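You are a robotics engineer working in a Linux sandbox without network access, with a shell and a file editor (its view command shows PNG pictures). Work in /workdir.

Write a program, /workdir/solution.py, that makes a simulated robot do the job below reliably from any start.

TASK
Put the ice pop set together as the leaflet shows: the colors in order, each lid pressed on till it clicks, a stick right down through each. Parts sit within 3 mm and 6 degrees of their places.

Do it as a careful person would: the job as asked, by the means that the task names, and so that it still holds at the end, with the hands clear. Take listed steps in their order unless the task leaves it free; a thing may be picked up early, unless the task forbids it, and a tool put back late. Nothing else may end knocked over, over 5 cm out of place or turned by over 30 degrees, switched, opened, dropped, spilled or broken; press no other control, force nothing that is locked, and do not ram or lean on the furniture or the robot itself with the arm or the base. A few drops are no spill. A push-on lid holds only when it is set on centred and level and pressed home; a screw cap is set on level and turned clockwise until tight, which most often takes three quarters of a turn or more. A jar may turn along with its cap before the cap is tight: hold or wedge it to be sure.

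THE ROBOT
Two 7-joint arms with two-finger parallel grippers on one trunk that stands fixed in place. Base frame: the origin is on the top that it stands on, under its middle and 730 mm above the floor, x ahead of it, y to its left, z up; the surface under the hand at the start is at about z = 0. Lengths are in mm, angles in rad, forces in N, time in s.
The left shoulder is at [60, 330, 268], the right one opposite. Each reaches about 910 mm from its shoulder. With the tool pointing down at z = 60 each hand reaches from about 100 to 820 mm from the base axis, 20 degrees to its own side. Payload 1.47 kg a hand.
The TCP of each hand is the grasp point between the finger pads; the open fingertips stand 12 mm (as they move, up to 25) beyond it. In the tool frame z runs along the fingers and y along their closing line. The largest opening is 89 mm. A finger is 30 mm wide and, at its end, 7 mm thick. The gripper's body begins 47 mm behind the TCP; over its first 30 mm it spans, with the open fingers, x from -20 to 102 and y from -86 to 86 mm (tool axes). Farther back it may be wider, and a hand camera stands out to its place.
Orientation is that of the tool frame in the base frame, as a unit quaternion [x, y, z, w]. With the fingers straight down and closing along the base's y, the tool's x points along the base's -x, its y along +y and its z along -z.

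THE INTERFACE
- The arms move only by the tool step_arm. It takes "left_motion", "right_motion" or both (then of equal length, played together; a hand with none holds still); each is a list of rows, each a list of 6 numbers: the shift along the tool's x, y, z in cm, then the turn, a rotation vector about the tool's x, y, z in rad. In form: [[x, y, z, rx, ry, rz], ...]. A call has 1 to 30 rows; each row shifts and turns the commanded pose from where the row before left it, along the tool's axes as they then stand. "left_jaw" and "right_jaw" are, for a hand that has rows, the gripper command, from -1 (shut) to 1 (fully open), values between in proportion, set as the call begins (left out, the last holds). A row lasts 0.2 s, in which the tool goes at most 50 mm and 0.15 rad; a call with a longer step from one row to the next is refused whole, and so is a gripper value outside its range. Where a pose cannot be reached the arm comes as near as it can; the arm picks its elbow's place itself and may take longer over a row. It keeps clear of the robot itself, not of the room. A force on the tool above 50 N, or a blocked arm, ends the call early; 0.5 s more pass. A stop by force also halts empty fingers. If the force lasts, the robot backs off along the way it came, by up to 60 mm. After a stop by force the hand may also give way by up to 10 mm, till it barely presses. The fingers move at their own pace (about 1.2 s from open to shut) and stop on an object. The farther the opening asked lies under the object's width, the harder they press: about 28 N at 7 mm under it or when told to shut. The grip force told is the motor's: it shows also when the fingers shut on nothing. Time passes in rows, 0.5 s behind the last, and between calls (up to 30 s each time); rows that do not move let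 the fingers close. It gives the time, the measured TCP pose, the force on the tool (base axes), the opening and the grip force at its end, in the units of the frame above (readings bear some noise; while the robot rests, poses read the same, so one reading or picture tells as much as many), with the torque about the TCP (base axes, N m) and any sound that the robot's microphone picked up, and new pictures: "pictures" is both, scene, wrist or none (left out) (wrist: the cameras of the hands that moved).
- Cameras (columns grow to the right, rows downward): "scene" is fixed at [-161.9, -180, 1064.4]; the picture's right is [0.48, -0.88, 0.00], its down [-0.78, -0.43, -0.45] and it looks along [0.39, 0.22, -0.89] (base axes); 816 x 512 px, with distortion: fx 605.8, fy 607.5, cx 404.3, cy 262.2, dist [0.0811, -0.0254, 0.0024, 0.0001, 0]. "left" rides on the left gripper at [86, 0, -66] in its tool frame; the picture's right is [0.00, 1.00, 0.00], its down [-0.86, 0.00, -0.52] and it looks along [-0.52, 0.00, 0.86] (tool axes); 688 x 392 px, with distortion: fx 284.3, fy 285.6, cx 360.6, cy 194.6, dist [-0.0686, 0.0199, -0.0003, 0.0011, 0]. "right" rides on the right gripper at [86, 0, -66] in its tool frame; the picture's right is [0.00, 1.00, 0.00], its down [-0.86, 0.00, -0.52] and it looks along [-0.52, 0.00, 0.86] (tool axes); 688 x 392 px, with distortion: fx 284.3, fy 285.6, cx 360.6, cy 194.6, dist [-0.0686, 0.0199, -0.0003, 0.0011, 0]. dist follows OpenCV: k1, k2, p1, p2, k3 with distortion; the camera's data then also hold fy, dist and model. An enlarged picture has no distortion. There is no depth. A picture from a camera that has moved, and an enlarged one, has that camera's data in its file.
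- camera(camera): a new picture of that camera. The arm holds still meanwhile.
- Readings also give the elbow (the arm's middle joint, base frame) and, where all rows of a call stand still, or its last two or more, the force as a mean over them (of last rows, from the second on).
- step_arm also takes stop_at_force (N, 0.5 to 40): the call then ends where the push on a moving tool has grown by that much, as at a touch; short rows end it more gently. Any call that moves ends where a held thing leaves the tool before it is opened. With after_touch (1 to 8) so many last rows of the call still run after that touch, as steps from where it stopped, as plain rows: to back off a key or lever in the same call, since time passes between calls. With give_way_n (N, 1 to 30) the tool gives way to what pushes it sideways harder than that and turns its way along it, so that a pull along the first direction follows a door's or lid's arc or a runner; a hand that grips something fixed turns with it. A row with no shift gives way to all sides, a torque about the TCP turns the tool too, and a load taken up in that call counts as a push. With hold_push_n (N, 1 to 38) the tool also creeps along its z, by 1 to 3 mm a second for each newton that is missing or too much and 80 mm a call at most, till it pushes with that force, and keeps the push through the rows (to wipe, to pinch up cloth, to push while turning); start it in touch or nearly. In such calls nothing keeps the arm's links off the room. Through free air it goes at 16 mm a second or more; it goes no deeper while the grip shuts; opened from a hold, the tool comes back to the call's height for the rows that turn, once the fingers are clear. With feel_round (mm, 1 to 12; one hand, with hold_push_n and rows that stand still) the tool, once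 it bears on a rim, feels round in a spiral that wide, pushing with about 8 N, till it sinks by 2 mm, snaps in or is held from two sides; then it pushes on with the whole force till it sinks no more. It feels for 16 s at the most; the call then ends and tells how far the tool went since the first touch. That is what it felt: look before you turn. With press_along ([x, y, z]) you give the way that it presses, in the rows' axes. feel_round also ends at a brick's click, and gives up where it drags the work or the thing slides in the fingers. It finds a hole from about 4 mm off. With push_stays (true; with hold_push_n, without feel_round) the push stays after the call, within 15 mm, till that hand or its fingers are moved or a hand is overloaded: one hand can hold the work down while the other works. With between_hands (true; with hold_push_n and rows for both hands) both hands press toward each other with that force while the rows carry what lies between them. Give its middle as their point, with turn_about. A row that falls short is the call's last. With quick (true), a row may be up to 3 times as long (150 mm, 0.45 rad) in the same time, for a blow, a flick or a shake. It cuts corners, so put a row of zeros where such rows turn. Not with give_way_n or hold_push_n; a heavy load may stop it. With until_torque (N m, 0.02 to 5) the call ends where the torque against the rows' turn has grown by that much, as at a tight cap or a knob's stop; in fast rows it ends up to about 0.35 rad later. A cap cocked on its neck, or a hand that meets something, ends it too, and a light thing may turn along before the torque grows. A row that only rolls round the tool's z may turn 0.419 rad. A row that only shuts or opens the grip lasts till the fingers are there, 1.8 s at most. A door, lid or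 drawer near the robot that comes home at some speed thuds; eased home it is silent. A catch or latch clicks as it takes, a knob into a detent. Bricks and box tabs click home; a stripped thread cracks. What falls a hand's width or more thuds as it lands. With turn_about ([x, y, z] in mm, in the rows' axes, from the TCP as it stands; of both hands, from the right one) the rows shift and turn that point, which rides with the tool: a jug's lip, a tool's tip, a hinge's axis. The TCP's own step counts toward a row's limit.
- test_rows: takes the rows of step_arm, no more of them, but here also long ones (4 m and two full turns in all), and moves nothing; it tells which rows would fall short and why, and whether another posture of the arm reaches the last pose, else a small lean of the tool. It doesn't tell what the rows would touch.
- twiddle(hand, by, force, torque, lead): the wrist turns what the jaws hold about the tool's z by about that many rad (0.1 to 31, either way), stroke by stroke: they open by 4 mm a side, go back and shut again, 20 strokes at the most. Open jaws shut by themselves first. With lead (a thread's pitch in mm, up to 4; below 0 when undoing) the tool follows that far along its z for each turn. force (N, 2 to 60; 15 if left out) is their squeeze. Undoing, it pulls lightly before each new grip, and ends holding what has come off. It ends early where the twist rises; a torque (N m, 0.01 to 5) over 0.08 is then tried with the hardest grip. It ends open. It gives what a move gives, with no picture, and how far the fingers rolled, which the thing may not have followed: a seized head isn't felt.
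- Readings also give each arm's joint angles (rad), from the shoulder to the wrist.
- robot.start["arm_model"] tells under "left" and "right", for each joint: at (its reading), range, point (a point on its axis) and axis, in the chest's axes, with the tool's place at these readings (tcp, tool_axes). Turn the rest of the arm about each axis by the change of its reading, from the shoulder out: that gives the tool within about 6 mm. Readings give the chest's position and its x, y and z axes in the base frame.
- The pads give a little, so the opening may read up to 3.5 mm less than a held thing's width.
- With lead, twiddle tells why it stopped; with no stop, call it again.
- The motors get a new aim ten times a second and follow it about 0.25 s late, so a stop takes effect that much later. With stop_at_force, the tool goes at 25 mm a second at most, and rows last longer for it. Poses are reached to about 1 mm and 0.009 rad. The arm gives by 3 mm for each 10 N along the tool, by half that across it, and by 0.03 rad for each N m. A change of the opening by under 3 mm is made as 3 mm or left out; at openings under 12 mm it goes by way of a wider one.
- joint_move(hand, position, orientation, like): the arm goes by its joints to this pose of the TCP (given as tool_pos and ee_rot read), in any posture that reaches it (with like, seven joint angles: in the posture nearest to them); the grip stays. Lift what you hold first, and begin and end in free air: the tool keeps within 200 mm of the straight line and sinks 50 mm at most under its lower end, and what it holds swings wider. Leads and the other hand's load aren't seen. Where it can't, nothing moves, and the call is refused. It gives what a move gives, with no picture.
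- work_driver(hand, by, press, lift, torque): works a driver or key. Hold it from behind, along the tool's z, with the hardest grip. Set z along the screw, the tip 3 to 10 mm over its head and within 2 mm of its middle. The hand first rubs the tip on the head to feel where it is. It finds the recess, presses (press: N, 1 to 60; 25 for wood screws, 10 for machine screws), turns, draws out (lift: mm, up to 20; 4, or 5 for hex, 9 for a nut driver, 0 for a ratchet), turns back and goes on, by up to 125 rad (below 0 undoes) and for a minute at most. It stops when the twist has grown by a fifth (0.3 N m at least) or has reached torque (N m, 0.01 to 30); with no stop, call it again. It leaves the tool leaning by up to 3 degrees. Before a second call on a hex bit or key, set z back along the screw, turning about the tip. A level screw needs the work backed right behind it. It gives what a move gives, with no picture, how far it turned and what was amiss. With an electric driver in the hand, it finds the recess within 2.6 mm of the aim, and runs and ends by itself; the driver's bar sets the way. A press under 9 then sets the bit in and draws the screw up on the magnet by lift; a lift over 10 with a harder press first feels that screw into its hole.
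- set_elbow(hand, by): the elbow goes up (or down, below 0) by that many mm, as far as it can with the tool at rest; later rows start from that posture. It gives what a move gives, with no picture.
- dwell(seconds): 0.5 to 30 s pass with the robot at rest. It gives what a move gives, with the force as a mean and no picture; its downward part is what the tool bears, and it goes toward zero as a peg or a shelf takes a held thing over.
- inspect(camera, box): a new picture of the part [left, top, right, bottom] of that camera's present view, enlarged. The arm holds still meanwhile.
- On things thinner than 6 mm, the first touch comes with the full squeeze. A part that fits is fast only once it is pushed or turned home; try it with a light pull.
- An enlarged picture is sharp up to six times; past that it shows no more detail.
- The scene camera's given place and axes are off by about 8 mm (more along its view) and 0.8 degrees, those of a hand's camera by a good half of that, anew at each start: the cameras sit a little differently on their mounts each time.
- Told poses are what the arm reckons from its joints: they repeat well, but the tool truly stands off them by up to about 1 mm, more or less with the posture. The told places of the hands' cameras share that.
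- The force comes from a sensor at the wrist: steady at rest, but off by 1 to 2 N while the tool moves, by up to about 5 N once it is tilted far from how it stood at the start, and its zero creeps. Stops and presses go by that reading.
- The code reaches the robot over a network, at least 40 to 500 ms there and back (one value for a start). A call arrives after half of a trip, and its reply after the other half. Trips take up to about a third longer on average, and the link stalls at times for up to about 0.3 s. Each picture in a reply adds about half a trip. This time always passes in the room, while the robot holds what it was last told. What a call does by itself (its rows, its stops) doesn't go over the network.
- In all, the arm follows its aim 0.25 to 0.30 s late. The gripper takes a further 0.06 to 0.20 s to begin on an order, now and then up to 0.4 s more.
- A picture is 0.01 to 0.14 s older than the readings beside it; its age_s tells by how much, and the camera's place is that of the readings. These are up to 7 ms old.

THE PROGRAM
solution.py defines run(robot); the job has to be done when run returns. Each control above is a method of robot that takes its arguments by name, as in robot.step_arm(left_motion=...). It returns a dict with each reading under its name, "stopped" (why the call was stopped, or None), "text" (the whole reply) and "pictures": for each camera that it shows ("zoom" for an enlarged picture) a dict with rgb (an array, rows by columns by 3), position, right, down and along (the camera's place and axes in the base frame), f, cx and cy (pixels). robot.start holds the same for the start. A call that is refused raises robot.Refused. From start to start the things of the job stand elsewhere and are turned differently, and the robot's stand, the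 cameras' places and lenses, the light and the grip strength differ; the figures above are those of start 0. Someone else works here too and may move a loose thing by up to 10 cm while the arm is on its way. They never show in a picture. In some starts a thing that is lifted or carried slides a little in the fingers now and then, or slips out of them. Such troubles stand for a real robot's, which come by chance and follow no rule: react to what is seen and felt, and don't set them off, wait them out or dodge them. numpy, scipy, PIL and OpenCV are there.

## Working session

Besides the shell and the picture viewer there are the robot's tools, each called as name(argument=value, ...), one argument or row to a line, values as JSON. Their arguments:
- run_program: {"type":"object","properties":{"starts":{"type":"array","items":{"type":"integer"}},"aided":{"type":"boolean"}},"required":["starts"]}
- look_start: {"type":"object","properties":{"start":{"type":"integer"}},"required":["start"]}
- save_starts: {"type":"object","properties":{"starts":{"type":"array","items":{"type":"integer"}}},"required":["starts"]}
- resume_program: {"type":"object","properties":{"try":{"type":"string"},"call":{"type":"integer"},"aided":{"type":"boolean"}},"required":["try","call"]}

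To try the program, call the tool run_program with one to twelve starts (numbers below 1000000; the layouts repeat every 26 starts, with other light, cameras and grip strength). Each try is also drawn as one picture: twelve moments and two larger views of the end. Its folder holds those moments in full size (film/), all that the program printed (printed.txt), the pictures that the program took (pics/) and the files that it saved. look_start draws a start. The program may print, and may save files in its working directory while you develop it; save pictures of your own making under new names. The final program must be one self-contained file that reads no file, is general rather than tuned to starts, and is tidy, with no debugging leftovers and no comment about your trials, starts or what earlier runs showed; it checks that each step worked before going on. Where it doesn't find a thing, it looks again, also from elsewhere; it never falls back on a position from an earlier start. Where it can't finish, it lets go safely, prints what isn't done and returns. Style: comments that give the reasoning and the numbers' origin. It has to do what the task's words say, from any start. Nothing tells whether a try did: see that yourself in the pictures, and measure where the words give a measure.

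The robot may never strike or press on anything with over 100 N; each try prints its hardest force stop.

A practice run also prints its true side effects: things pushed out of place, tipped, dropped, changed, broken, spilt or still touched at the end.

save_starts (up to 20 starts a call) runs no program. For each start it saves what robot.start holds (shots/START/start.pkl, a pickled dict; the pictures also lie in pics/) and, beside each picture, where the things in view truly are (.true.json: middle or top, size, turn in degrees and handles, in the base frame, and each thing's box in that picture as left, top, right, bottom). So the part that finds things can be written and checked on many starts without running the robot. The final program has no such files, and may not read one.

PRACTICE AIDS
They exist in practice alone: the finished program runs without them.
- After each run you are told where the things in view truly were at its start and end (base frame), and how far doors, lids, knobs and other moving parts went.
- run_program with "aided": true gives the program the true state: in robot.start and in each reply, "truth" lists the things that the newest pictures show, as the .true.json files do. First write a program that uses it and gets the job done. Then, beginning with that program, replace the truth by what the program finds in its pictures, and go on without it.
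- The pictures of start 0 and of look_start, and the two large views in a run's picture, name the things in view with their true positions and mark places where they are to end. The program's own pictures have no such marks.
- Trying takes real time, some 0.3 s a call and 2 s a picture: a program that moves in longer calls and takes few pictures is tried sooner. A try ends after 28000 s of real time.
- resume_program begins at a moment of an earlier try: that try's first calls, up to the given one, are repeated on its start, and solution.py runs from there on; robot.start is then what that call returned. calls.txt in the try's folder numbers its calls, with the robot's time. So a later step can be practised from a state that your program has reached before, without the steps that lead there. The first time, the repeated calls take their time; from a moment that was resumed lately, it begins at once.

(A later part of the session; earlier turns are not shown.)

```bash
cd /workdir && cat src/a_geometry.py src/e_arms.py
```

```text
"""Puts the ice pop set together: stands, rack plate, molds, lids, sticks, as on the leaflet.

Everything is found by fitting models of the parts to the hand cameras' pictures. The two arms
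disagree by a millimetre or more, so the hand that carries a part also measures its seat.
Lengths are in mm, angles in degrees (joint angles in rad), poses are 4 x 4 matrices.
"""
import collections
import contextlib
import copy
import functools
import itertools

import cv2
import numpy as np
from scipy import ndimage
from scipy.sparse.csgraph import dijkstra
from scipy.spatial.transform import Rotation

HANDS = ("left", "right")
UP = np.array([0.0, 0.0, 1.0])


class Trouble(Exception):
    """A step did not work; the message says which."""


class Blocked(Trouble):
    """An arm did not get where it was sent."""


class Refusal(Blocked):
    """The robot would not take a call; nothing has moved."""


class Misfit(Trouble):
    """A part, still in the hand, did not go home."""


class Missing(Trouble):
    """A thing is not where it was last seen."""

    def __init__(self, thing, how="is not where it was"):
        super().__init__(f"the {thing.name} {how}")
        self.thing = thing


class Dropped(Missing):
    """A part has left the hand."""


# ---------------------------------------------------------------------------------------------
# Frames
# ---------------------------------------------------------------------------------------------

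def frame(at=(0, 0, 0), yaw=0.0, pitch=0.0, roll=0.0):
    pose = np.eye(4)
    pose[:3, :3] = Rotation.from_euler("ZYX", [yaw, pitch, roll], degrees=True).as_matrix()
    pose[:3, 3] = at
    return pose


def screw(step):
    """The pose of six numbers: a shift and a rotation vector."""
    pose = np.eye(4)
    pose[:3, :3] = Rotation.from_rotvec(step[3:], degrees=True).as_matrix()
    pose[:3, 3] = step[:3]
    return pose


def inverse(pose):
    return np.linalg.inv(pose)


def carry(pose, points):
    return np.asarray(points, float) @ pose[:3, :3].T + pose[:3, 3]


def shifted(pose, by):
    return frame(by) @ pose


def yaw_of(pose):
    """Where the pose heads. Its y tells that, for y stays level when a part tips over."""
    return np.degrees(np.arctan2(-pose[0, 1], pose[1, 1]))


def lean_of(pose):
    """The angle between the pose's z and straight up."""
    return np.degrees(np.arccos(np.clip(pose[2, 2], -1, 1)))


def distance(a, b):
    return np.linalg.norm(a[:3, 3] - b[:3, 3])


def angle_between(a, b):
    return np.degrees(Rotation.from_matrix(a[:3, :3].T @ b[:3, :3]).magnitude())


def wrapped(angle, period=360.0):
    return (angle + period / 2) % period - period / 2


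def unit(vectors):
    return vectors / np.maximum(np.linalg.norm(vectors, axis=-1, keepdims=True), 1e-9)


def tool_down(at, yaw=0.0, tilt=0.0):
    """Fingers down. At yaw 0 the camera is on the -x side; at tilt 31 it looks straight down."""
    return frame(at, yaw, 180.0 + tilt)


# ---------------------------------------------------------------------------------------------
# Shapes: unions of convex pieces, for outlines in pictures and for clearance
# ---------------------------------------------------------------------------------------------

class Piece:
    """A convex piece: its corners, and what encloses it: a box of these half sizes, grown
    sideways by radius and then to all sides by padding."""

    def __init__(self, corners, middle, half, radius=0.0, padding=0.0):
        self.corners = np.array(corners, float)
        self.middle = np.array(middle, float)
        self.size = np.array([*half, radius, padding], float)


def box(x, y, z):
    spans = np.array([x, y, z], float)
    return Piece(list(itertools.product(*spans)), spans.mean(1), abs(np.diff(spans))[:, 0] / 2)


def ring(radius, z, centre=(0, 0), count=40):
    turn = np.arange(count) * 2 * np.pi / count
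    return np.c_[centre[0] + radius * np.cos(turn), centre[1] + radius * np.sin(turn),
                 np.full(count, float(z))]


def lathe(*profile, centre=(0, 0)):
    """A turned piece from a convex profile of (radius, z)."""
    radii, heights = np.array(profile, float).T
    return Piece(np.vstack([ring(r, z, centre) for r, z in profile]),
                 (*centre, (heights.min() + heights.max()) / 2),
                 (0, 0, np.ptp(heights) / 2), radii.max())


def outline(x, y, z):
    """A level rectangle, counter-clockwise from above."""
    return np.array([[x[0], y[0], z], [x[1], y[0], z], [x[1], y[1], z], [x[0], y[1], z]], float)


class Shape:
    """pieces make the silhouette; marks are (paint, loop): level loops of edges inside it,
    with that paint to their left as seen from above; holes are loops that one sees through.
    The paint "any" stands for a change of colour either way."""

    def __init__(self, pieces, marks=(), holes=(), period=0.0, silhouette="own", blind=None, lit=None,
                 solid=None):
        self.pieces, self.marks, self.holes = pieces, marks, holes
        self.solid = solid or pieces    # what is in the way, where that is less than the pieces
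        self.period = period            # it looks the same after this turn; 0 if it is round
        self.silhouette = silhouette    # the paint within the silhouette; None if it is of no use
        self.blind = blind              # tells which edge points cannot be trusted
        self.lit = lit                  # the part of it that shows its paint even in the shade
        self.corners = np.vstack([piece.corners for piece in pieces])
        self.low, self.high = self.corners.min(0), self.corners.max(0)
        self.middle = (self.low + self.high) / 2
        self.radius = np.linalg.norm(self.corners - self.middle, axis=1).max()

    def lying(self, lean):
        """Its pose on the table, with its middle over the origin, when it leans so toward +x."""
        pose = frame(pitch=lean)
        return shifted(pose, -np.r_[carry(pose, self.middle)[:2], carry(pose, self.corners)[:, 2].min()])


class Thing:
    """A part or a piece of the room."""

    def __init__(self, name, shape, paint=None, pose=None):
        self.name, self.shape, self.paint, self.pose = name, shape, paint, pose
        self.grip = None        # its pose in the tool while a hand holds it
        self.base = None        # the tray or block that it stands in
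        self.offset = None      # its pose in that base, while the base is looked for
        self.former = None      # its pose before it was picked up or missed
        self.seated = False

    def at(self, pose):
        return Thing(self.name, self.shape, self.paint, pose)

    @property
    def middle(self):
        return carry(self.pose, self.shape.middle)


def capsule(start, end, radius):
    """A thing with round ends between two points."""
    length = np.linalg.norm(np.subtract(end, start))
    ball = [(radius * np.cos(a), radius * np.sin(a)) for a in np.radians([0, 40, 75])]
    corners = [ring(r, z, count=10) for r, h in ball for z in (-h, length + h)]
    corners += [ring(radius, z, count=10) for z in np.arange(60, length, 60)]
    pose = frame(start)
    pose[:3, :3] = Rotation.align_vectors([np.subtract(end, start)], [UP])[0].as_matrix()
    piece = Piece(np.vstack(corners), (0, 0, length / 2), (0, 0, length / 2), padding=radius)
    return Thing("robot", Shape([piece]), pose=pose)


class Solids:
    """The prisms round the pieces of some things; tells how far points are from them."""

    def __init__(self, things):
        self.things = things
        pieces = [(thing.pose, piece) for thing in things for piece in thing.shape.solid]
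        self.poses = np.array([pose for pose, _ in pieces]).reshape(-1, 4, 4)
        self.middles = np.array([carry(pose, piece.middle) for pose, piece in pieces]).reshape(-1, 3)
        self.sizes = np.array([piece.size for _, piece in pieces]).reshape(-1, 5)
        halves = self.sizes[:, :3] + self.sizes[:, 3:4] * (1, 1, 0) + self.sizes[:, 4:]
        self.extents = (abs(self.poses[:, :3, :3]) @ halves[..., None])[..., 0]

    def distance(self, points, within=60.0):
        """Distances beyond within are told as within; inside a prism they are below zero."""
        flat = points.reshape(-1, 3)
        nearest = np.full(len(flat), float(within))
        columns = np.ascontiguousarray(flat.T)
        lows, highs = self.middles - self.extents - within, self.middles + self.extents + within
        for k in np.flatnonzero((lows < flat.max(0)).all(1) & (highs > flat.min(0)).all(1)):
            near = np.flatnonzero(((columns > lows[k, :, None]) & (columns < highs[k, :, None])).all(0))
            x, y, z = (abs((flat[near] - self.middles[k]) @ self.poses[k, :3, :3]) - self.sizes[k, :3]).T
            side = (np.hypot(np.maximum(x, 0), np.maximum(y, 0))
                    + np.minimum(np.maximum(x, y), 0) - self.sizes[k, 3])
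            gap = (np.hypot(np.maximum(side, 0), np.maximum(z, 0))
                   + np.minimum(np.maximum(side, z), 0) - self.sizes[k, 4])
            nearest[near] = np.minimum(nearest[near], gap)
        return nearest.reshape(points.shape[:-1])

    def hide(self, points, eye, step=4.0, margin=1.5):
        """Whether the way from each point to the eye is blocked, or nearly so."""
        if not len(points):
            return np.zeros(0, bool)
        ways = eye - points
        lengths = np.linalg.norm(ways, axis=1)[:, None]
        along = np.minimum(np.arange(step + 1, lengths.max(), step), lengths - 20) / lengths
        return (self.distance(points[:, None] + along[..., None] * ways[:, None], margin + 2) < margin).any(1)


# The parts' sizes come from enlarged pictures of them, taken from several sides. Each has its
# origin in the middle of its underside. The tray's white strip is on its -y side, so along its
# +x the colours follow as the leaflet's view from above shows them.
COLOURS = ("red", "orange", "yellow", "green", "purple")
PITCH = 50.0                    # between the molds
SOCKET_X, PEG_Y = 138.0, 17.0   # the stands' places in the tray, their pegs' places on them
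TRAY_FLOOR, SOCKET_TOP = 4.0, 18.0
STAND_TOP, PEG_TOP = 68.0, 82.0
PLATE_TOP = 10.0
COLLAR_UNDERSIDE, COLLAR_TOP, MOLD_TOP = 62.0, 66.0, 80.0
LID_DECK, LID_TOP = 12.0, 24.0
STICK_LENGTH, STICK_PITCH = 135.0, 36.0
BLOCK_TOP, BLOCK_HOLE_FLOOR = 30.0, 5.0

STRIP = outline((-100, 100), (-45.5, -33.5), TRAY_FLOOR + 0.4)
STRIP_AND_LABELS = Shape([box((-160, 160), (-50, -33), (0, 12))])
SOCKETS = [box((x - 13.5, x + 13.5), (-31.5, 31.5), (TRAY_FLOOR, SOCKET_TOP)) for x in (-SOCKET_X, SOCKET_X)]
TRAY = Shape([box((-160, 160), (-50, 50), (0, 12))] + SOCKETS,
             marks=[("white", STRIP)], holes=[STRIP], period=360,
             solid=[box((-160, 160), (-50, 50), (0, TRAY_FLOOR))] + SOCKETS
             + [box((-160, 160), (side * 46, side * 50), (0, 12)) for side in (-1, 1)]
             + [box((side * 156, side * 160), (-50, 50), (0, 12)) for side in (-1, 1)],
             # The rim may hide the strip's outer edge, and white labels cover the wall beside it.
             blind=lambda p: (p[:, 1] < -43) & (p[:, 2] < 11) & ((p[:, 2] > 1) | (abs(p[:, 0]) > 96)))
STAND = Shape([box((-10, 10), (-28, 28), (0, 16)), box((-6, 6), (-28, 28), (16, STAND_TOP))]
              + [lathe((3.5, STAND_TOP), (3.5, 80.8), (2.3, PEG_TOP), centre=(0, y))
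                 for y in (-PEG_Y, PEG_Y)],
              # In the shade its white sides take the colour of whatever they face.
              marks=[("any", outline((-5.9, 5.9), (-27.9, 27.9), STAND_TOP)),
                     ("any", outline((-9.9, 9.9), (-27.9, 27.9), 16))]
              + [("any", ring(2.3, PEG_TOP, (0, y), 16)) for y in (-PEG_Y, PEG_Y)],
              period=180, silhouette="any", lit=Shape([box((-6, 6), (-28, 28), (STAND_TOP, STAND_TOP + 1))]))
PLATE_HOLES = ([ring(18.23, PLATE_TOP, (PITCH * i, 0))[::-1] for i in range(-2, 3)]
               + [ring(4.2, PLATE_TOP, (x, y), 16)[::-1]
                  for x in (-SOCKET_X, SOCKET_X) for y in (-PEG_Y, PEG_Y)])
PLATE = Shape([box((-150, 150), (-28, 28), (0, PLATE_TOP))],
              marks=[("white", loop) for loop in
                     PLATE_HOLES + [outline((-150, 150), (-28.1, 28.1), PLATE_TOP)]],
              holes=PLATE_HOLES[:5], period=180, silhouette=None)
MOLD = Shape([lathe((13.2, 0), (18.15, COLLAR_UNDERSIDE)),
              lathe((21.5, COLLAR_UNDERSIDE), (21.5, COLLAR_TOP)),
              lathe((18.5, COLLAR_TOP), (18.5, 79), (17.5, MOLD_TOP))],
             marks=[("light", ring(14.95, MOLD_TOP)[::-1])])
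LID = Shape([lathe((22.15, 0), (22.15, LID_DECK)), lathe((8, LID_DECK), (8, LID_TOP))],
            marks=[("light", ring(3.5, 22, count=20)[::-1])])
STICK = Shape([lathe((2.4, 0), (3, 0.6), (3, STICK_LENGTH - 0.6), (2.4, STICK_LENGTH))],
              silhouette="any")
BLOCK = Shape([box((-93, 93), (-30, 30), (0, BLOCK_TOP))], period=180)
# The leaflet lies on a wedge, 420 wide and 303 up its slope, which leans toward its frame's +x.
BOARD_LEAN = 30.0
BOARD = Shape([Piece([(x, y, z) for y in (-210, 210) for x, z in ((0, 0), (0, 303), (170, 98))],
                     (85, 0, 151.5), (85, 210, 151.5))], period=360, silhouette="any",
              lit=Shape([box((0, 1), (-210, 210), (0, 303))]))

# The leans at which a fallen part comes to rest on the table, as follows from its shape: a stand on
# its foot and top, a mold on its base and collar, a lid on its deck and chimney; or upside down.
FALLEN = {STAND: [94.4], PLATE: [], MOLD: [82.4, 180], LID: [140, 180], STICK: [90]}


def restated(shape, pose, reverse=False):
    """The same place, told so that a round part's y is level. A stick or the plate is the same
    end for end; it is told with its z upward, or with reverse the other way round."""
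    if shape in (STICK, PLATE) and (lean_of(pose) > 90) != reverse:
        pose = pose @ frame(2 * shape.middle, roll=180)
    if not shape.period and 3 < lean_of(pose) < 177:
        pose = frame(pose[:3, 3], np.degrees(np.arctan2(pose[1, 2], pose[0, 2])), lean_of(pose))
    return pose


def fingertip_reach(gap):
    """How far the fingertips stand beyond the TCP: they swing on links 55 mm long."""
    return np.sqrt(55.0 ** 2 - (gap / 2 - 9.0) ** 2) - 30.0


def finger_shape(gap):
    """Pads, their backs, knuckles and links, in the tool frame."""
    tip = fingertip_reach(gap)
    return Shape([box((-wide, wide), (side * (gap / 2 + inner), side * (gap / 2 + outer)),
                      (tip - start, tip - end))
                  for side in (-1, 1) for wide, inner, outer, start, end in
                  ((15, 0, 7, 40, 0), (10, 5, 12, 45, 14), (13, 0, 17, 58, 39),
                   (13, -4, 32, 75, 53))])


# ---------------------------------------------------------------------------------------------
# The arms: kinematics, clearance and ways through the room
# ---------------------------------------------------------------------------------------------

JOINT_MARGIN = 0.06     # rad kept from each joint's ends, so that small corrections still fit
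ROOM_MARGIN = 14.0      # what the arm's links keep from everything, over what the fingers keep
TRAVEL_MARGIN = 28.0    # on long moves, which the robot does not follow exactly

# The stand between the arms: the camera mast's bracket, its foot and its leaning pole.
MAST = [Thing("robot", Shape([box((-130, 74), (-29, 29), (55, 97)), lathe((50, 0), (50, 60))]),
              pose=np.eye(4)),
        capsule((5, 0, 95), (-270, 0, 950), 28)]
# An arm's foot, column and shoulder, and the plugs at its back.
COLUMN = Shape([lathe((64, 0), (64, 14)), lathe((50, 14), (50, 200)), lathe((85, 200), (85, 325)),
                box((-100, -40), (-32, 32), (10, 60))])
# The robot keeps a hand out of this much of its own column, as test_rows tells, and about 30 mm
# from the other arm.
GUARD = Shape([lathe((70, 0), (70, 112), centre=(14, 0)), lathe((66, 112), (66, 330), centre=(6, 0)),
               COLUMN.pieces[-1]])
ARM_MARGIN = 30.0
KEEP_OUT = Shape(GUARD.pieces + [lathe((85 + ARM_MARGIN, 185), (85 + ARM_MARGIN, 345))])


def hand_balls(gap):
    """(x, y, z, radius) of balls that fill the hand, in the tool frame. All but the fingers
    are made larger than they are by part of the room's margin."""
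    tip, half = fingertip_reach(gap), gap / 2
    balls = []
    for side in (-1, 1):
        balls += [(x, side * (half + 3.5), tip - back, 3.5)
                  for x in (-11.5, -4, 4, 11.5) for back in (3.5, 11, 19, 28)]
        balls += [(x, side * (half + 6), tip - back, 7) for x in (-6, 6) for back in (22, 34)]
        balls += [(0, side * (half + 6), tip - 48, 16), (0, side * (half + 16), tip - 64, 20),
                  (0, side * max(half + 16, 45), -66, 26), (0, side * 34, -88, 36)]
    balls += [(0, 0, -70, 26), (-18, 0, -108, 44), (0, 0, -150, 50), (0, 0, -195, 52),
              (86, 0, -67, 24), (72, 0, -98, 22), (50, 0, -128, 24)]
    return np.array(balls, float)


def load_balls(shape, grip):
    """Balls that fill a held part, in the tool frame."""
    balls = []
    for piece in shape.pieces:
        half = piece.size[:3] + piece.size[3] * np.array([1, 1, 0])
        radius = max(half.min(), 8.0) if piece.size[3] == 0 else piece.size[3]
        spans = np.maximum(half - radius, 0)
        axes = [np.linspace(-span, span, 1 + int(np.ceil(2 * span / max(1.5 * radius, 15))))
                for span in spans]
        balls += [(*carry(grip, piece.middle + offset), radius) for offset in itertools.product(*axes)]
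    return np.array(balls)


class Kinematics:
    """One arm's joints, for many postures at once."""

    # Balls that fill the arm, as the scene camera shows it: each lies that share of the way between
    # two points of the skeleton, that far out along the elbow's axis, and has that radius.
    BALLS = ((0, 1, 0.4, 0, 80), (0, 1, 0.7, 0, 55), (2, 3, 0, 0, 50), (2, 3, 0, 70, 50), (2, 3, 0.5, 80, 42),
             (2, 3, 1, 70, 48), (2, 3, 1, 0, 55), (3, 4, 0.33, 0, 60), (3, 4, 0.67, 0, 65), (4, 5, 0, 0, 62),
             (4, 5, 1, 0, 55))

    def __init__(self, start, hand):
        model = start["arm_model"][hand]
        chest = frame(start["chest position"])
        chest[:3, :3] = np.array(start["chest axes"]).T
        self.zero = np.array(model["at"])
        self.low, self.high = np.array(model["range"]).T + [[JOINT_MARGIN], [-JOINT_MARGIN]]
        self.points = carry(chest, model["point"])
        self.axes = unit(np.array(model["axis"]) @ chest[:3, :3].T)
        tool = frame(model["tcp"])
        tool[:3, :3] = Rotation.from_matrix(np.array(model["tool_axes"]).T).as_matrix()
        self.tool = chest @ tool
        self.shoulder = self.points[0]
        foot = frame(self.shoulder - 268 * UP)
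        self.column, self.guard, self.keep_out = (Thing("robot", shape, pose=foot)
                                                  for shape in (COLUMN, GUARD, KEEP_OUT))

    def forward(self, joints):
        """The tool's poses, and the joints' points and axes, for rows of joint angles."""
        joints = np.atleast_2d(joints)
        turn, shift = np.tile(np.eye(3), (len(joints), 1, 1)), np.zeros((len(joints), 3))
        points, axes = [], []
        for point, axis, angle in zip(self.points, self.axes, (joints - self.zero).T):
            points.append(turn @ point + shift)
            axes.append(turn @ axis)
            cross = np.cross(np.eye(3), axis)
            turn = turn @ (np.eye(3) + np.sin(angle)[:, None, None] * cross
                           + (1 - np.cos(angle))[:, None, None] * (cross @ cross))
            shift = points[-1] - turn @ point
        poses = np.tile(np.eye(4), (len(joints), 1, 1))
        poses[:, :3, :3], poses[:, :3, 3] = turn, shift
        return poses @ self.tool, np.stack(points, 1), np.stack(axes, 1)

    def solve(self, targets):
        """Joint angles for tool poses, elbow up and in the arm's own upright plane, and whether
        each is reached within the joints' ranges."""
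        targets = np.array(targets).reshape(-1, 4, 4)
        wrists = targets[:, :3, 3] - 247 * targets[:, :3, 2] - self.shoulder
        joints = np.tile([0, 0.1, 0, 1.8, 0, 1.2, 0], (len(targets), 1))
        joints[:, 0] = np.arctan2(wrists[:, 1], wrists[:, 0]) * np.sign(self.axes[0, 2])
        poses, _, axes = self.forward(joints)
        roll = poses[:, :3, :3].transpose(0, 2, 1) @ targets[:, :3, :3]
        joints[:, 6] = (np.arctan2(roll[:, 1, 0] - roll[:, 0, 1], roll[:, 0, 0] + roll[:, 1, 1])
                        * np.sign((axes[:, 6] * poses[:, :3, 2]).sum(1)))
        free = [0, 1, 3, 4, 5, 6]
        busy = np.arange(len(targets))
        for _ in range(25):
            poses, points, axes = self.forward(joints[busy])
            error = np.c_[(targets[busy, :3, 3] - poses[:, :3, 3]) / 300,
                          np.cross(poses[:, :3, :3], targets[busy, :3, :3], axis=1).sum(2) / 2]
            slope = np.concatenate([np.cross(axes, poses[:, None, :3, 3] - points) / 300, axes], 2)[:, free]
            step = np.linalg.solve(slope @ slope.transpose(0, 2, 1) + 1e-3 * np.eye(6),
                                   slope @ error[..., None])[..., 0]
            joints[np.ix_(busy, free)] += step / np.maximum(abs(step).max(1, keepdims=True) / 0.4, 1)
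            busy = busy[abs(error).max(1) > 5e-4]
            if not len(busy):
                break
        joints[:, [0, 6]] = wrapped(joints[:, [0, 6]], 2 * np.pi)
        reached = ((joints > self.low) & (joints < self.high)).all(1) & (joints[:, 3] > 0.55)   # not stretched out
        reached[busy] = False
        return joints, reached

    def skeleton(self, joints):
        """Tool poses, the line from the shoulder over the elbow to the flange, and the direction
        in which the elbow's housing stands out."""
        poses, points, axes = self.forward(joints)
        away = unit(((points[:, 4] - points[:, 3]) * axes[:, 4]).sum(1, keepdims=True) * axes[:, 4])
        line = np.stack([points[:, 1], points[:, 2], points[:, 3], points[:, 4] - 250 * away,
                         points[:, 4], poses[:, :3, 3] - 235 * poses[:, :3, 2]], 1)
        return poses, line, -np.sign(self.axes[0, 2]) * axes[:, 3]

    def links(self, joints, keep_out=False):
        """The arm as things, or the space that the other arm has to leave to it. The last three
        are its wrist and hand."""
        (pose,), (line,), (out,) = self.skeleton(joints)
        body, camera, tcp = carry(pose, [(0, 0, -60), (86, 0, -67), (0, 0, 0)])
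        links = [(line[0], line[1], 80), (line[2] + 35 * out, line[3] + 35 * out, 85), (line[3], line[4], 65),
                 (line[4], line[5], 62), (line[5], body, 75), (camera, tcp, 35)]
        return ([self.keep_out if keep_out else self.column]
                + [capsule(start, end, radius + keep_out * ARM_MARGIN / 2) for start, end, radius in links])


class Room:
    """What one arm has to keep clear of, with the hand open by gap and these balls as its load.
    The hand also keeps above the level floor."""

    def __init__(self, kinematics, things, walls, gap, load=(), floor=0.0):
        self.kinematics, self.walls, self.floor = kinematics, walls, floor
        self.solids, self.column, self.guard = Solids(things), Solids([kinematics.column]), Solids([kinematics.guard])
        self.balls = np.vstack([hand_balls(gap), np.reshape(load, (-1, 4))])
        self.loaded = np.arange(len(self.balls)) >= len(hand_balls(gap))

    def clearance(self, joints, grasping=False):
        """The least distance in each posture. Grasping fingers may come close to what is below them."""
        kin = self.kinematics
        poses, line, out = kin.skeleton(joints)
        hand = self.balls[:, :3] @ poses[:, :3, :3].transpose(0, 2, 1) + poses[:, None, :3, 3]
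        arm = np.stack([line[:, a] + share * (line[:, b] - line[:, a]) + aside * out
                        for a, b, share, aside, _ in kin.BALLS], 1)
        centres = np.concatenate([arm, hand], 1)
        radii = np.r_[[ball[4] + ROOM_MARGIN for ball in kin.BALLS], self.balls[:, 3]]
        gaps, tips = np.empty(centres.shape[:2]), grasping & (radii < 10)
        for group in (radii > 30, radii <= 30):
            gaps[:, group] = self.solids.distance((centres + 3 * tips[:, None] * UP)[:, group], radii[group].max() + 40)
        gaps -= radii
        for normal, place in self.walls:
            gaps = np.minimum(gaps, place - ROOM_MARGIN - centres @ normal - radii)
        height = centres[..., 2] - radii
        height[:, len(kin.BALLS):] -= self.floor
        gaps = np.minimum(gaps, np.where(tips & (height > 0.5), np.inf, height))
        upper = line[:, 1:2] - line[:, :1]
        share = np.clip(((hand - line[:, :1]) * upper).sum(2) / (upper ** 2).sum(2), 0, 1)
        own = np.minimum(np.linalg.norm(hand - line[:, :1] - share[..., None] * upper, axis=2) - 60,
                         np.where(self.loaded, self.column.distance(hand, 100), self.guard.distance(hand, 100)))
        return np.minimum(np.minimum(gaps.min(1), (own - self.balls[:, 3]).min(1)), 40.0)

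    def way(self, start, goal, margin, attempt):
        """Postures to pass on the way from start to goal, each reached from the last by turning
        the joints evenly; None if there is no such way. It is the shortest way through a net
        of postures above and around the two, whose links are tested as they are needed."""
        kin = self.kinematics
        ends = self.clearance([start, goal])
        targets = []
        for pose in kin.forward([start, goal])[0]:
            outward = unit((pose[:3, 3] - kin.shoulder) * (1, 1, 0))
            targets += [shifted(pose, rise * UP + out * outward)
                        for rise in (0, 60, 130, 220) for out in (0, -70, 70) if rise or out]
        near, reached = kin.solve(targets)
        nodes = [start, goal, *near[reached]]
        # Between them the fingers point down, 220 to 400 mm out from the shoulder and 300 to 540 up.
        # Later attempts add postures drawn by lot, which also lead round the two ends.
        swings = np.linspace(start[0] + start[2], goal[0], 5)
        folds = ((-0.65, 2.3), (-0.25, 2.1), (-0.4, 1.85), (-0.55, 1.6))
        grid = [(swing, *fold, roll) for swing, fold, roll in
                itertools.product(swings, folds, np.linspace(start[6], goal[6], 3))]
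        lot = np.random.default_rng(attempt)
        grid += list(lot.uniform((swings.min() - 0.6, -0.8, 1.4, min(start[6], goal[6]) - 0.5),
                                 (swings.max() + 0.6, 0.1, 2.9, max(start[6], goal[6]) + 0.5),
                                 (150 * bool(attempt), 4)))
        nodes += [np.clip((swing, lift, 0, bend, 0, np.pi - lift - bend, roll), kin.low, kin.high)
                  for swing, lift, bend, roll in grid]
        nodes = np.array(nodes)
        # Counting long links dearer than their length keeps the tests on those likely to be free.
        lengths = np.linalg.norm((nodes[:, None] - nodes) * (1, 1, 0.7, 0.8, 0.4, 0.4, 0.25), axis=2)
        lengths = lengths ** (1.7 if attempt else 1) + 0.25
        if attempt > 1:
            lengths[0, 1] = np.inf
        tight = 2 + np.flatnonzero(self.clearance(nodes[2:]) < min(margin, ends.min()))
        lengths[tight] = lengths[:, tight] = np.inf
        tested = set()
        for _ in range(700 if attempt else 150):
            costs, before = dijkstra(np.where(np.isfinite(lengths), lengths, 0), indices=0,
                                     return_predecessors=True)
            if not np.isfinite(costs[1]):
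                return None
            chain = [1]
            while chain[0]:
                chain.insert(0, before[chain[0]])
            for a, b in zip(chain, chain[1:]):
                if (a, b) not in tested:
                    share = np.linspace(0, 1, 6 + int(abs(nodes[b] - nodes[a]).max() / 0.06))
                    postures = nodes[a] + share[:, None] * (nodes[b] - nodes[a])
                    # Near its two ends the way may be as tight as they are.
                    places = kin.forward(np.vstack([start, goal, postures]))[0][:, :3, 3]
                    away = np.linalg.norm(places[2:, None] - places[:2], axis=2)
                    need = np.minimum((ends - 3 + 0.1 * away).min(1), margin)
                    if (self.clearance(postures) < need).any():
                        lengths[a, b] = np.inf
                        break
                    tested.add((a, b))
            else:
                return list(nodes[chain[1:]])
        return None
```

```bash
cd /workdir && cat src/h_planning.py
```

```text
# ---------------------------------------------------------------------------------------------
# Planning: which hand takes a part, and how
# ---------------------------------------------------------------------------------------------

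CRUISE = 100.0          # fingertips and loads travel this high, above the loose parts (82 at most)
SPARE = 16.0            # the jaws come down this much wider than the part
LID_TIPS_BACK = 40.0    # a lid let go on its edge at this lean settles upright; by its shape, up to 64


class Grip:
    """A way to hold a part that has that lean (and spin about its own z): where it is that wide, at
    that point of it. The fingers' lowest corner comes depth mm below the point. A tilted hand reaches nearer or farther,
    but has less of its pads on the part. With shy, the point lies that share of the way over to
    their foremost corner, which keeps them back from a column that the part stands against.
    A fallen part is taken with the hand tilted one way and set upright with it tilted the other,
    so half its lean is the best tilt."""

    def __init__(self, width, point, depth, tilt, yaw=0.0, lean=0.0, spin=0.0, cost=0.0, shy=0.0):
        self.width, self.tilt, self.lean = width, tilt, lean
        self.pinch = np.r_[0.0, 0.0, point][-3:]
        # These grips serve under the robot's shoulder, so their way up has to slant.
        self.slant = 0.7 * bool(shy or (abs(tilt) > 40 and not lean))
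        self.cost = cost + abs(abs(tilt) - lean / 2) / 2 + 40 * self.slant + 10 * shy
        sin, cos = np.sin(np.radians(tilt)), np.cos(np.radians(tilt))
        # The point lies on the pads, as far from their ends as from one of their sides.
        inset = depth / (cos + abs(sin))
        across = np.sign(sin) * (15 - inset) * (1 - 2 * shy)
        rest = frame(pitch=lean) @ frame(yaw=spin)
        self.tool = (inverse(rest) @ tool_down(carry(rest, self.pinch), yaw, tilt)
                     @ frame((across, 0, inset - fingertip_reach(width))))

    def fits(self, gap):
        """The opening reads up to 3.5 mm under a held thing's width."""
        return max(self.width - 4.5, 2) < gap < self.width + 2


def way_up(tool, slant):
    """A hand's way for each mm of height; on a slant it also draws back."""
    return UP - slant * unit(tool[:3, 2] * (1, 1, 0))


def grips(width, point, depth, tilts=(0, 15, -15, 23, -23, 30, -30, 45, 60), **how):
    return [Grip(width, point, depth, tilt, **how) for tilt in tilts]


# With its camera upward a hand can tilt by 65 degrees over the table, with it downward by 35.
GRIPS = {
    STAND: (grips(12, 54, 12, yaw=90) + grips(56, 57, 12, cost=6)
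            + grips(12, (0, 20, 54), 9, (30, 45, 60), yaw=90, shy=1)
            + grips(12, (0, 20, 54), 9, (-30, -45), yaw=-90, shy=1)
            + grips(56, 57, 8, (30, -30, 45, -45, 60), shy=1)
            + grips(56, 50, 5.5, (0, 30, 45, 60), lean=FALLEN[STAND][0])
            + grips(56, 30, 5.5, (0, 30, 45, 60), yaw=180, lean=FALLEN[STAND][0], cost=15)
            + grips(12, (0, 14, 50), 12, (0, 30, 60), lean=90, spin=-90)),      # on its narrow side
    PLATE: (grips(56, 5, 3.5, [0])
            + grips(56, 7.5, 3, (0, 20, -20), cost=8)               # when it lies askew on something
            + grips(56, (45, 0, 7.5), 3, (0, 20, -20), cost=30)),
    MOLD: (grips(37, 74, 6.5)                   # by the neck, which stays above the plate
           + grips(43, 64, 8, (30, -30, 45, -45, 60), shy=1)
           + grips(43, 64, 14, (0, 22, 37, 52), lean=FALLEN[MOLD][0])
           + grips(43, 64, 14, (0, 30, 50), yaw=180, lean=FALLEN[MOLD][0], cost=15)
           + grips(33, 35, 8, [-45], yaw=180, lean=180)),
    LID: (grips(16, 18.5, 6)                    # by the chimney; the tips press on the deck
          + grips(44.3, 10, 1.6, (30, -30), shy=0.5, cost=30)
          + grips(44.3, 6, 9, (0, 65), lean=FALLEN[LID][0])
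          + grips(44.3, 6, 9, (0, -35), yaw=180, lean=FALLEN[LID][0])
          + grips(44.3, 6, 7, [20], lean=180)),
    STICK: (grips(6, STICK_LENGTH - 15, 10, (0, 15, -15, 30, -30))
            + grips(6, STICK_LENGTH - 25, 2.2, (30, 45, 60), lean=90)
            + grips(6, STICK_LENGTH / 2, 2.2, (0, 30, 60), lean=90)),
}


class Seat:
    """Where a part goes: at offset from the middle of its supports, depth mm after it enters.
    A seat without supports is a spot on the table; there it may be let go in another pose."""

    def __init__(self, supports, offset, depth=0.0, slanted=None):
        self.supports, self.offset, self.depth, self.slanted = supports, offset, depth, slanted

    @property
    def pose(self):
        if len(self.supports) == 2:
            first, second = (support.pose[:3, 3] for support in self.supports)
            x, y, _ = second - first
            return frame((first + second) / 2, np.degrees(np.arctan2(y, x))) @ self.offset
        return self.supports[0].pose @ self.offset if self.supports else self.offset

    @property
    def release(self):
        return self.pose if self.slanted is None else self.slanted

    @property
    def rise(self):
        """From seated to the height at which the part arrives."""
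        return max(CRUISE - self.pose[2, 3], self.depth + 35) if self.supports else CRUISE


def spot_for(part, place, lean):
    """A seat on the table for a part that is let go with that lean."""
    release = place @ part.shape.lying(lean)
    return Seat([], place @ part.shape.lying(0), slanted=release) if lean < 45 else Seat([], release)


# Which hand takes the part with which grip from which pose, and how the tool stands at both ends.
Plan = collections.namedtuple("Plan", "cost arm grip start pick place seat", defaults=(None, None))


class Planner(Survey):
    """Plans how a part gets to its seat."""

    def __init__(self, robot):
        super().__init__(robot)
        self.failed = []            # (arm, tool pose) that did not work

    def approach(self, arm, grip, part, pose, rise, but=(), slant=0.0):
        """The cost and tool pose of the best way to come down on a part that lies so, of those
        that its symmetry allows."""
        tools = np.array([pose @ frame(yaw=turn) @ grip.tool
                          for turn in np.arange(0, 360, part.shape.period or 15)])
        tools = [tool for tool in tools if tool[2, 2] < -0.3 and abs(tool[2, 1]) < 0.35
                 and not any(who is arm and distance(tool, bad) < 25 and angle_between(tool, bad) < 20
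                             for who, bad in self.failed)]
        if not tools:
            return np.inf, None
        joints, reached = self.reach(arm, [shifted(tool, height * way_up(tool, slant)) for tool in tools
                                           for height in (0, 15, rise / 2, rise)])
        joints, reached = joints.reshape(-1, 4, 7), reached.reshape(-1, 4).all(1)
        reached &= abs(np.diff(joints, axis=1)).max((1, 2)) < 0.8
        if not reached.any():
            return np.inf, None
        tools, joints, kin = np.array(tools)[reached], joints[reached], arm.kinematics
        room = self.room(arm, grip.width + SPARE, [part, *but], floor=0.0)
        clear = room.clearance(joints.reshape(-1, 7), True).reshape(-1, 4)
        if slant:
            room = self.room(arm, grip.width, [part], load_balls(part.shape, inverse(grip.tool)), floor=0.0)
            clear[:, 2] = np.minimum(clear[:, 2], room.clearance(joints[:, 2]))
        slack = np.minimum(joints - kin.low, kin.high - joints).min((1, 2))
        costs = (np.where(clear.min(1) > 2, np.maximum(20 - clear, 0).sum(1) / 2, np.inf)
                 + 40 * np.maximum(0.3 - slack, 0) + 20 * np.maximum(1.1 - joints[..., 3].min(1), 0)
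                 + 40 * abs(tools[:, 2, 1]) + abs(joints[:, 0, 6] - arm.joints[6]) / 4)
        return costs.min(), tools[costs.argmin()]

    def ways_to(self, part, pose):
        """The first half of a plan for each way to take the part from that pose, best first."""
        starts = [pose] + [restated(STICK, pose, reverse=True)] * int(part.shape is STICK and lean_of(pose) > 45)
        ways = []
        for start, arm, grip in itertools.product(starts, self.arms, GRIPS[part.shape]):
            if abs(lean_of(start) - grip.lean) < 75:
                cost, tool = self.approach(arm, grip, part, start, CRUISE, slant=grip.slant)
                if np.isfinite(cost):
                    ways.append(Plan(cost + grip.cost, arm, grip, start, tool))
        return sorted(ways, key=lambda way: way.cost)

    def approach_seat(self, arm, grip, part, seat):
        """Like approach, for the seat. A part that lay on its side is first stood on the table, to be
        taken anew where the camera sees it well; a stick alone cannot stand. A slanting grip is a last
        resort for a seat, and so is a tilted one for a lid, which level fingertips press most evenly."""
        pressed = part.shape is LID and bool(seat.supports)
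        if seat.supports and ((grip.lean and part.shape is not STICK) or (pressed and grip.width > 16)):
            return np.inf, None
        cost, tool = self.approach(arm, grip, part, seat.release, seat.rise, seat.supports * pressed)
        return cost + 80 * bool(seat.supports and grip.slant) + 60 * bool(pressed and grip.tilt), tool

    def plan(self, part, ways, seat):
        """The best plan to take the part to the seat in one of these ways; None if there is none."""
        best = None
        for way in ways:
            if not (best and best.cost < way.cost):
                cost, place = self.approach_seat(way.arm, way.grip, part, seat)
                if way.cost + cost < (best.cost if best else np.inf):
                    best = way._replace(cost=way.cost + cost, place=place, seat=seat)
        return best

    def free_spots(self, part, lean=0.0):
        """Seats on the table with room round them, those nearest to the part and tray first."""
        spots = np.array(list(itertools.product(range(-100, 640, 30), range(-660, 661, 30), [0.0])))
        yaws = np.arange(0, 360 if lean > 10 else part.shape.period or 1, 45)
        # Its footprint is taken for a row of discs.
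        half = abs(carry(part.shape.lying(lean), part.shape.corners)).max(0) * (1, 1, 0)
        radius = half[:2].min()
        spine = np.linspace(-1, 1, 1 + 2 * int(half.max() / radius))[:, None] * np.maximum(half - radius, 0)
        discs = spots[:, None, None] + [carry(frame(15 * UP, yaw), spine) for yaw in yaws]
        room = Solids(self.known(part) + self.fixed).distance(discs, radius + 70)
        for normal, place, _ in self.sides:
            room = np.minimum(room, place - discs @ normal - 30)
        room = room.min(2) - radius
        detour = sum(np.linalg.norm(spots - thing.pose[:3, 3], axis=1) for thing in (part, self.tray))
        chosen = []
        for k in np.argsort(detour / 8 - np.minimum(room.max(1), 70)):
            if room[k].max() > 25 and all(np.linalg.norm(spots[k] - spots[other]) > 60 for other in chosen):
                chosen.append(k)
        return [spot_for(part, frame(spots[k], yaw), lean) for k in chosen[:25] for yaw in yaws[room[k] > 25]]

    def route(self, part, seat):
        """The next move toward the seat; None if there is none. Where no one grip serves both
        ends, that is a move to a free spot from which another grip, or the other hand, goes on.
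        A part that cannot be set upright from where it lies is first laid down elsewhere."""
        ways = self.ways_to(part, part.pose)
        best = self.plan(part, ways, seat)
        lowest = best.cost if best else np.inf
        upright = LID_TIPS_BACK if part.shape is LID and lean_of(part.pose) > 75 else 0
        leans = [upright] * (part.shape is not STICK)
        if part.shape is STICK or lean_of(part.pose) > 10:
            leans += FALLEN[part.shape][:1]
        for lean in leans if ways else ():
            for count, stop in enumerate(self.free_spots(part, lean) if lean == upright or not best else ()):
                if lowest < 40 + 4 * count:
                    break
                goal = seat
                if lean != upright and part.shape is not STICK:
                    goal = spot_for(part, stop.pose @ inverse(part.shape.lying(lean)), upright)
                first = self.plan(part, ways, stop)
                second = first and self.plan(part, self.ways_to(part, stop.pose), goal)
                if second and first.cost + second.cost + 30 < lowest:
                    best, lowest = first, first.cost + second.cost + 30
        return best

    def make_room(self, parts):
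        """(part, plan) that takes a loose neighbour of these parts out of their way."""
        def nearness(pose):
            return min(distance(pose, part.pose) for part in parts)

        loose = [thing for thing in self.known(*parts) if thing.shape in (STAND, MOLD, LID) and not thing.seated]
        for thing in sorted(loose, key=lambda thing: nearness(thing.pose)):
            ways = self.ways_to(thing, thing.pose) if nearness(thing.pose) < 150 else []
            for spot in self.free_spots(thing) if ways else ():
                if nearness(spot.pose) > 180 and (plan := self.plan(thing, ways, spot)):
                    return thing, plan
        raise Blocked(f"no hand can take the {parts[0].name} to its place")
```

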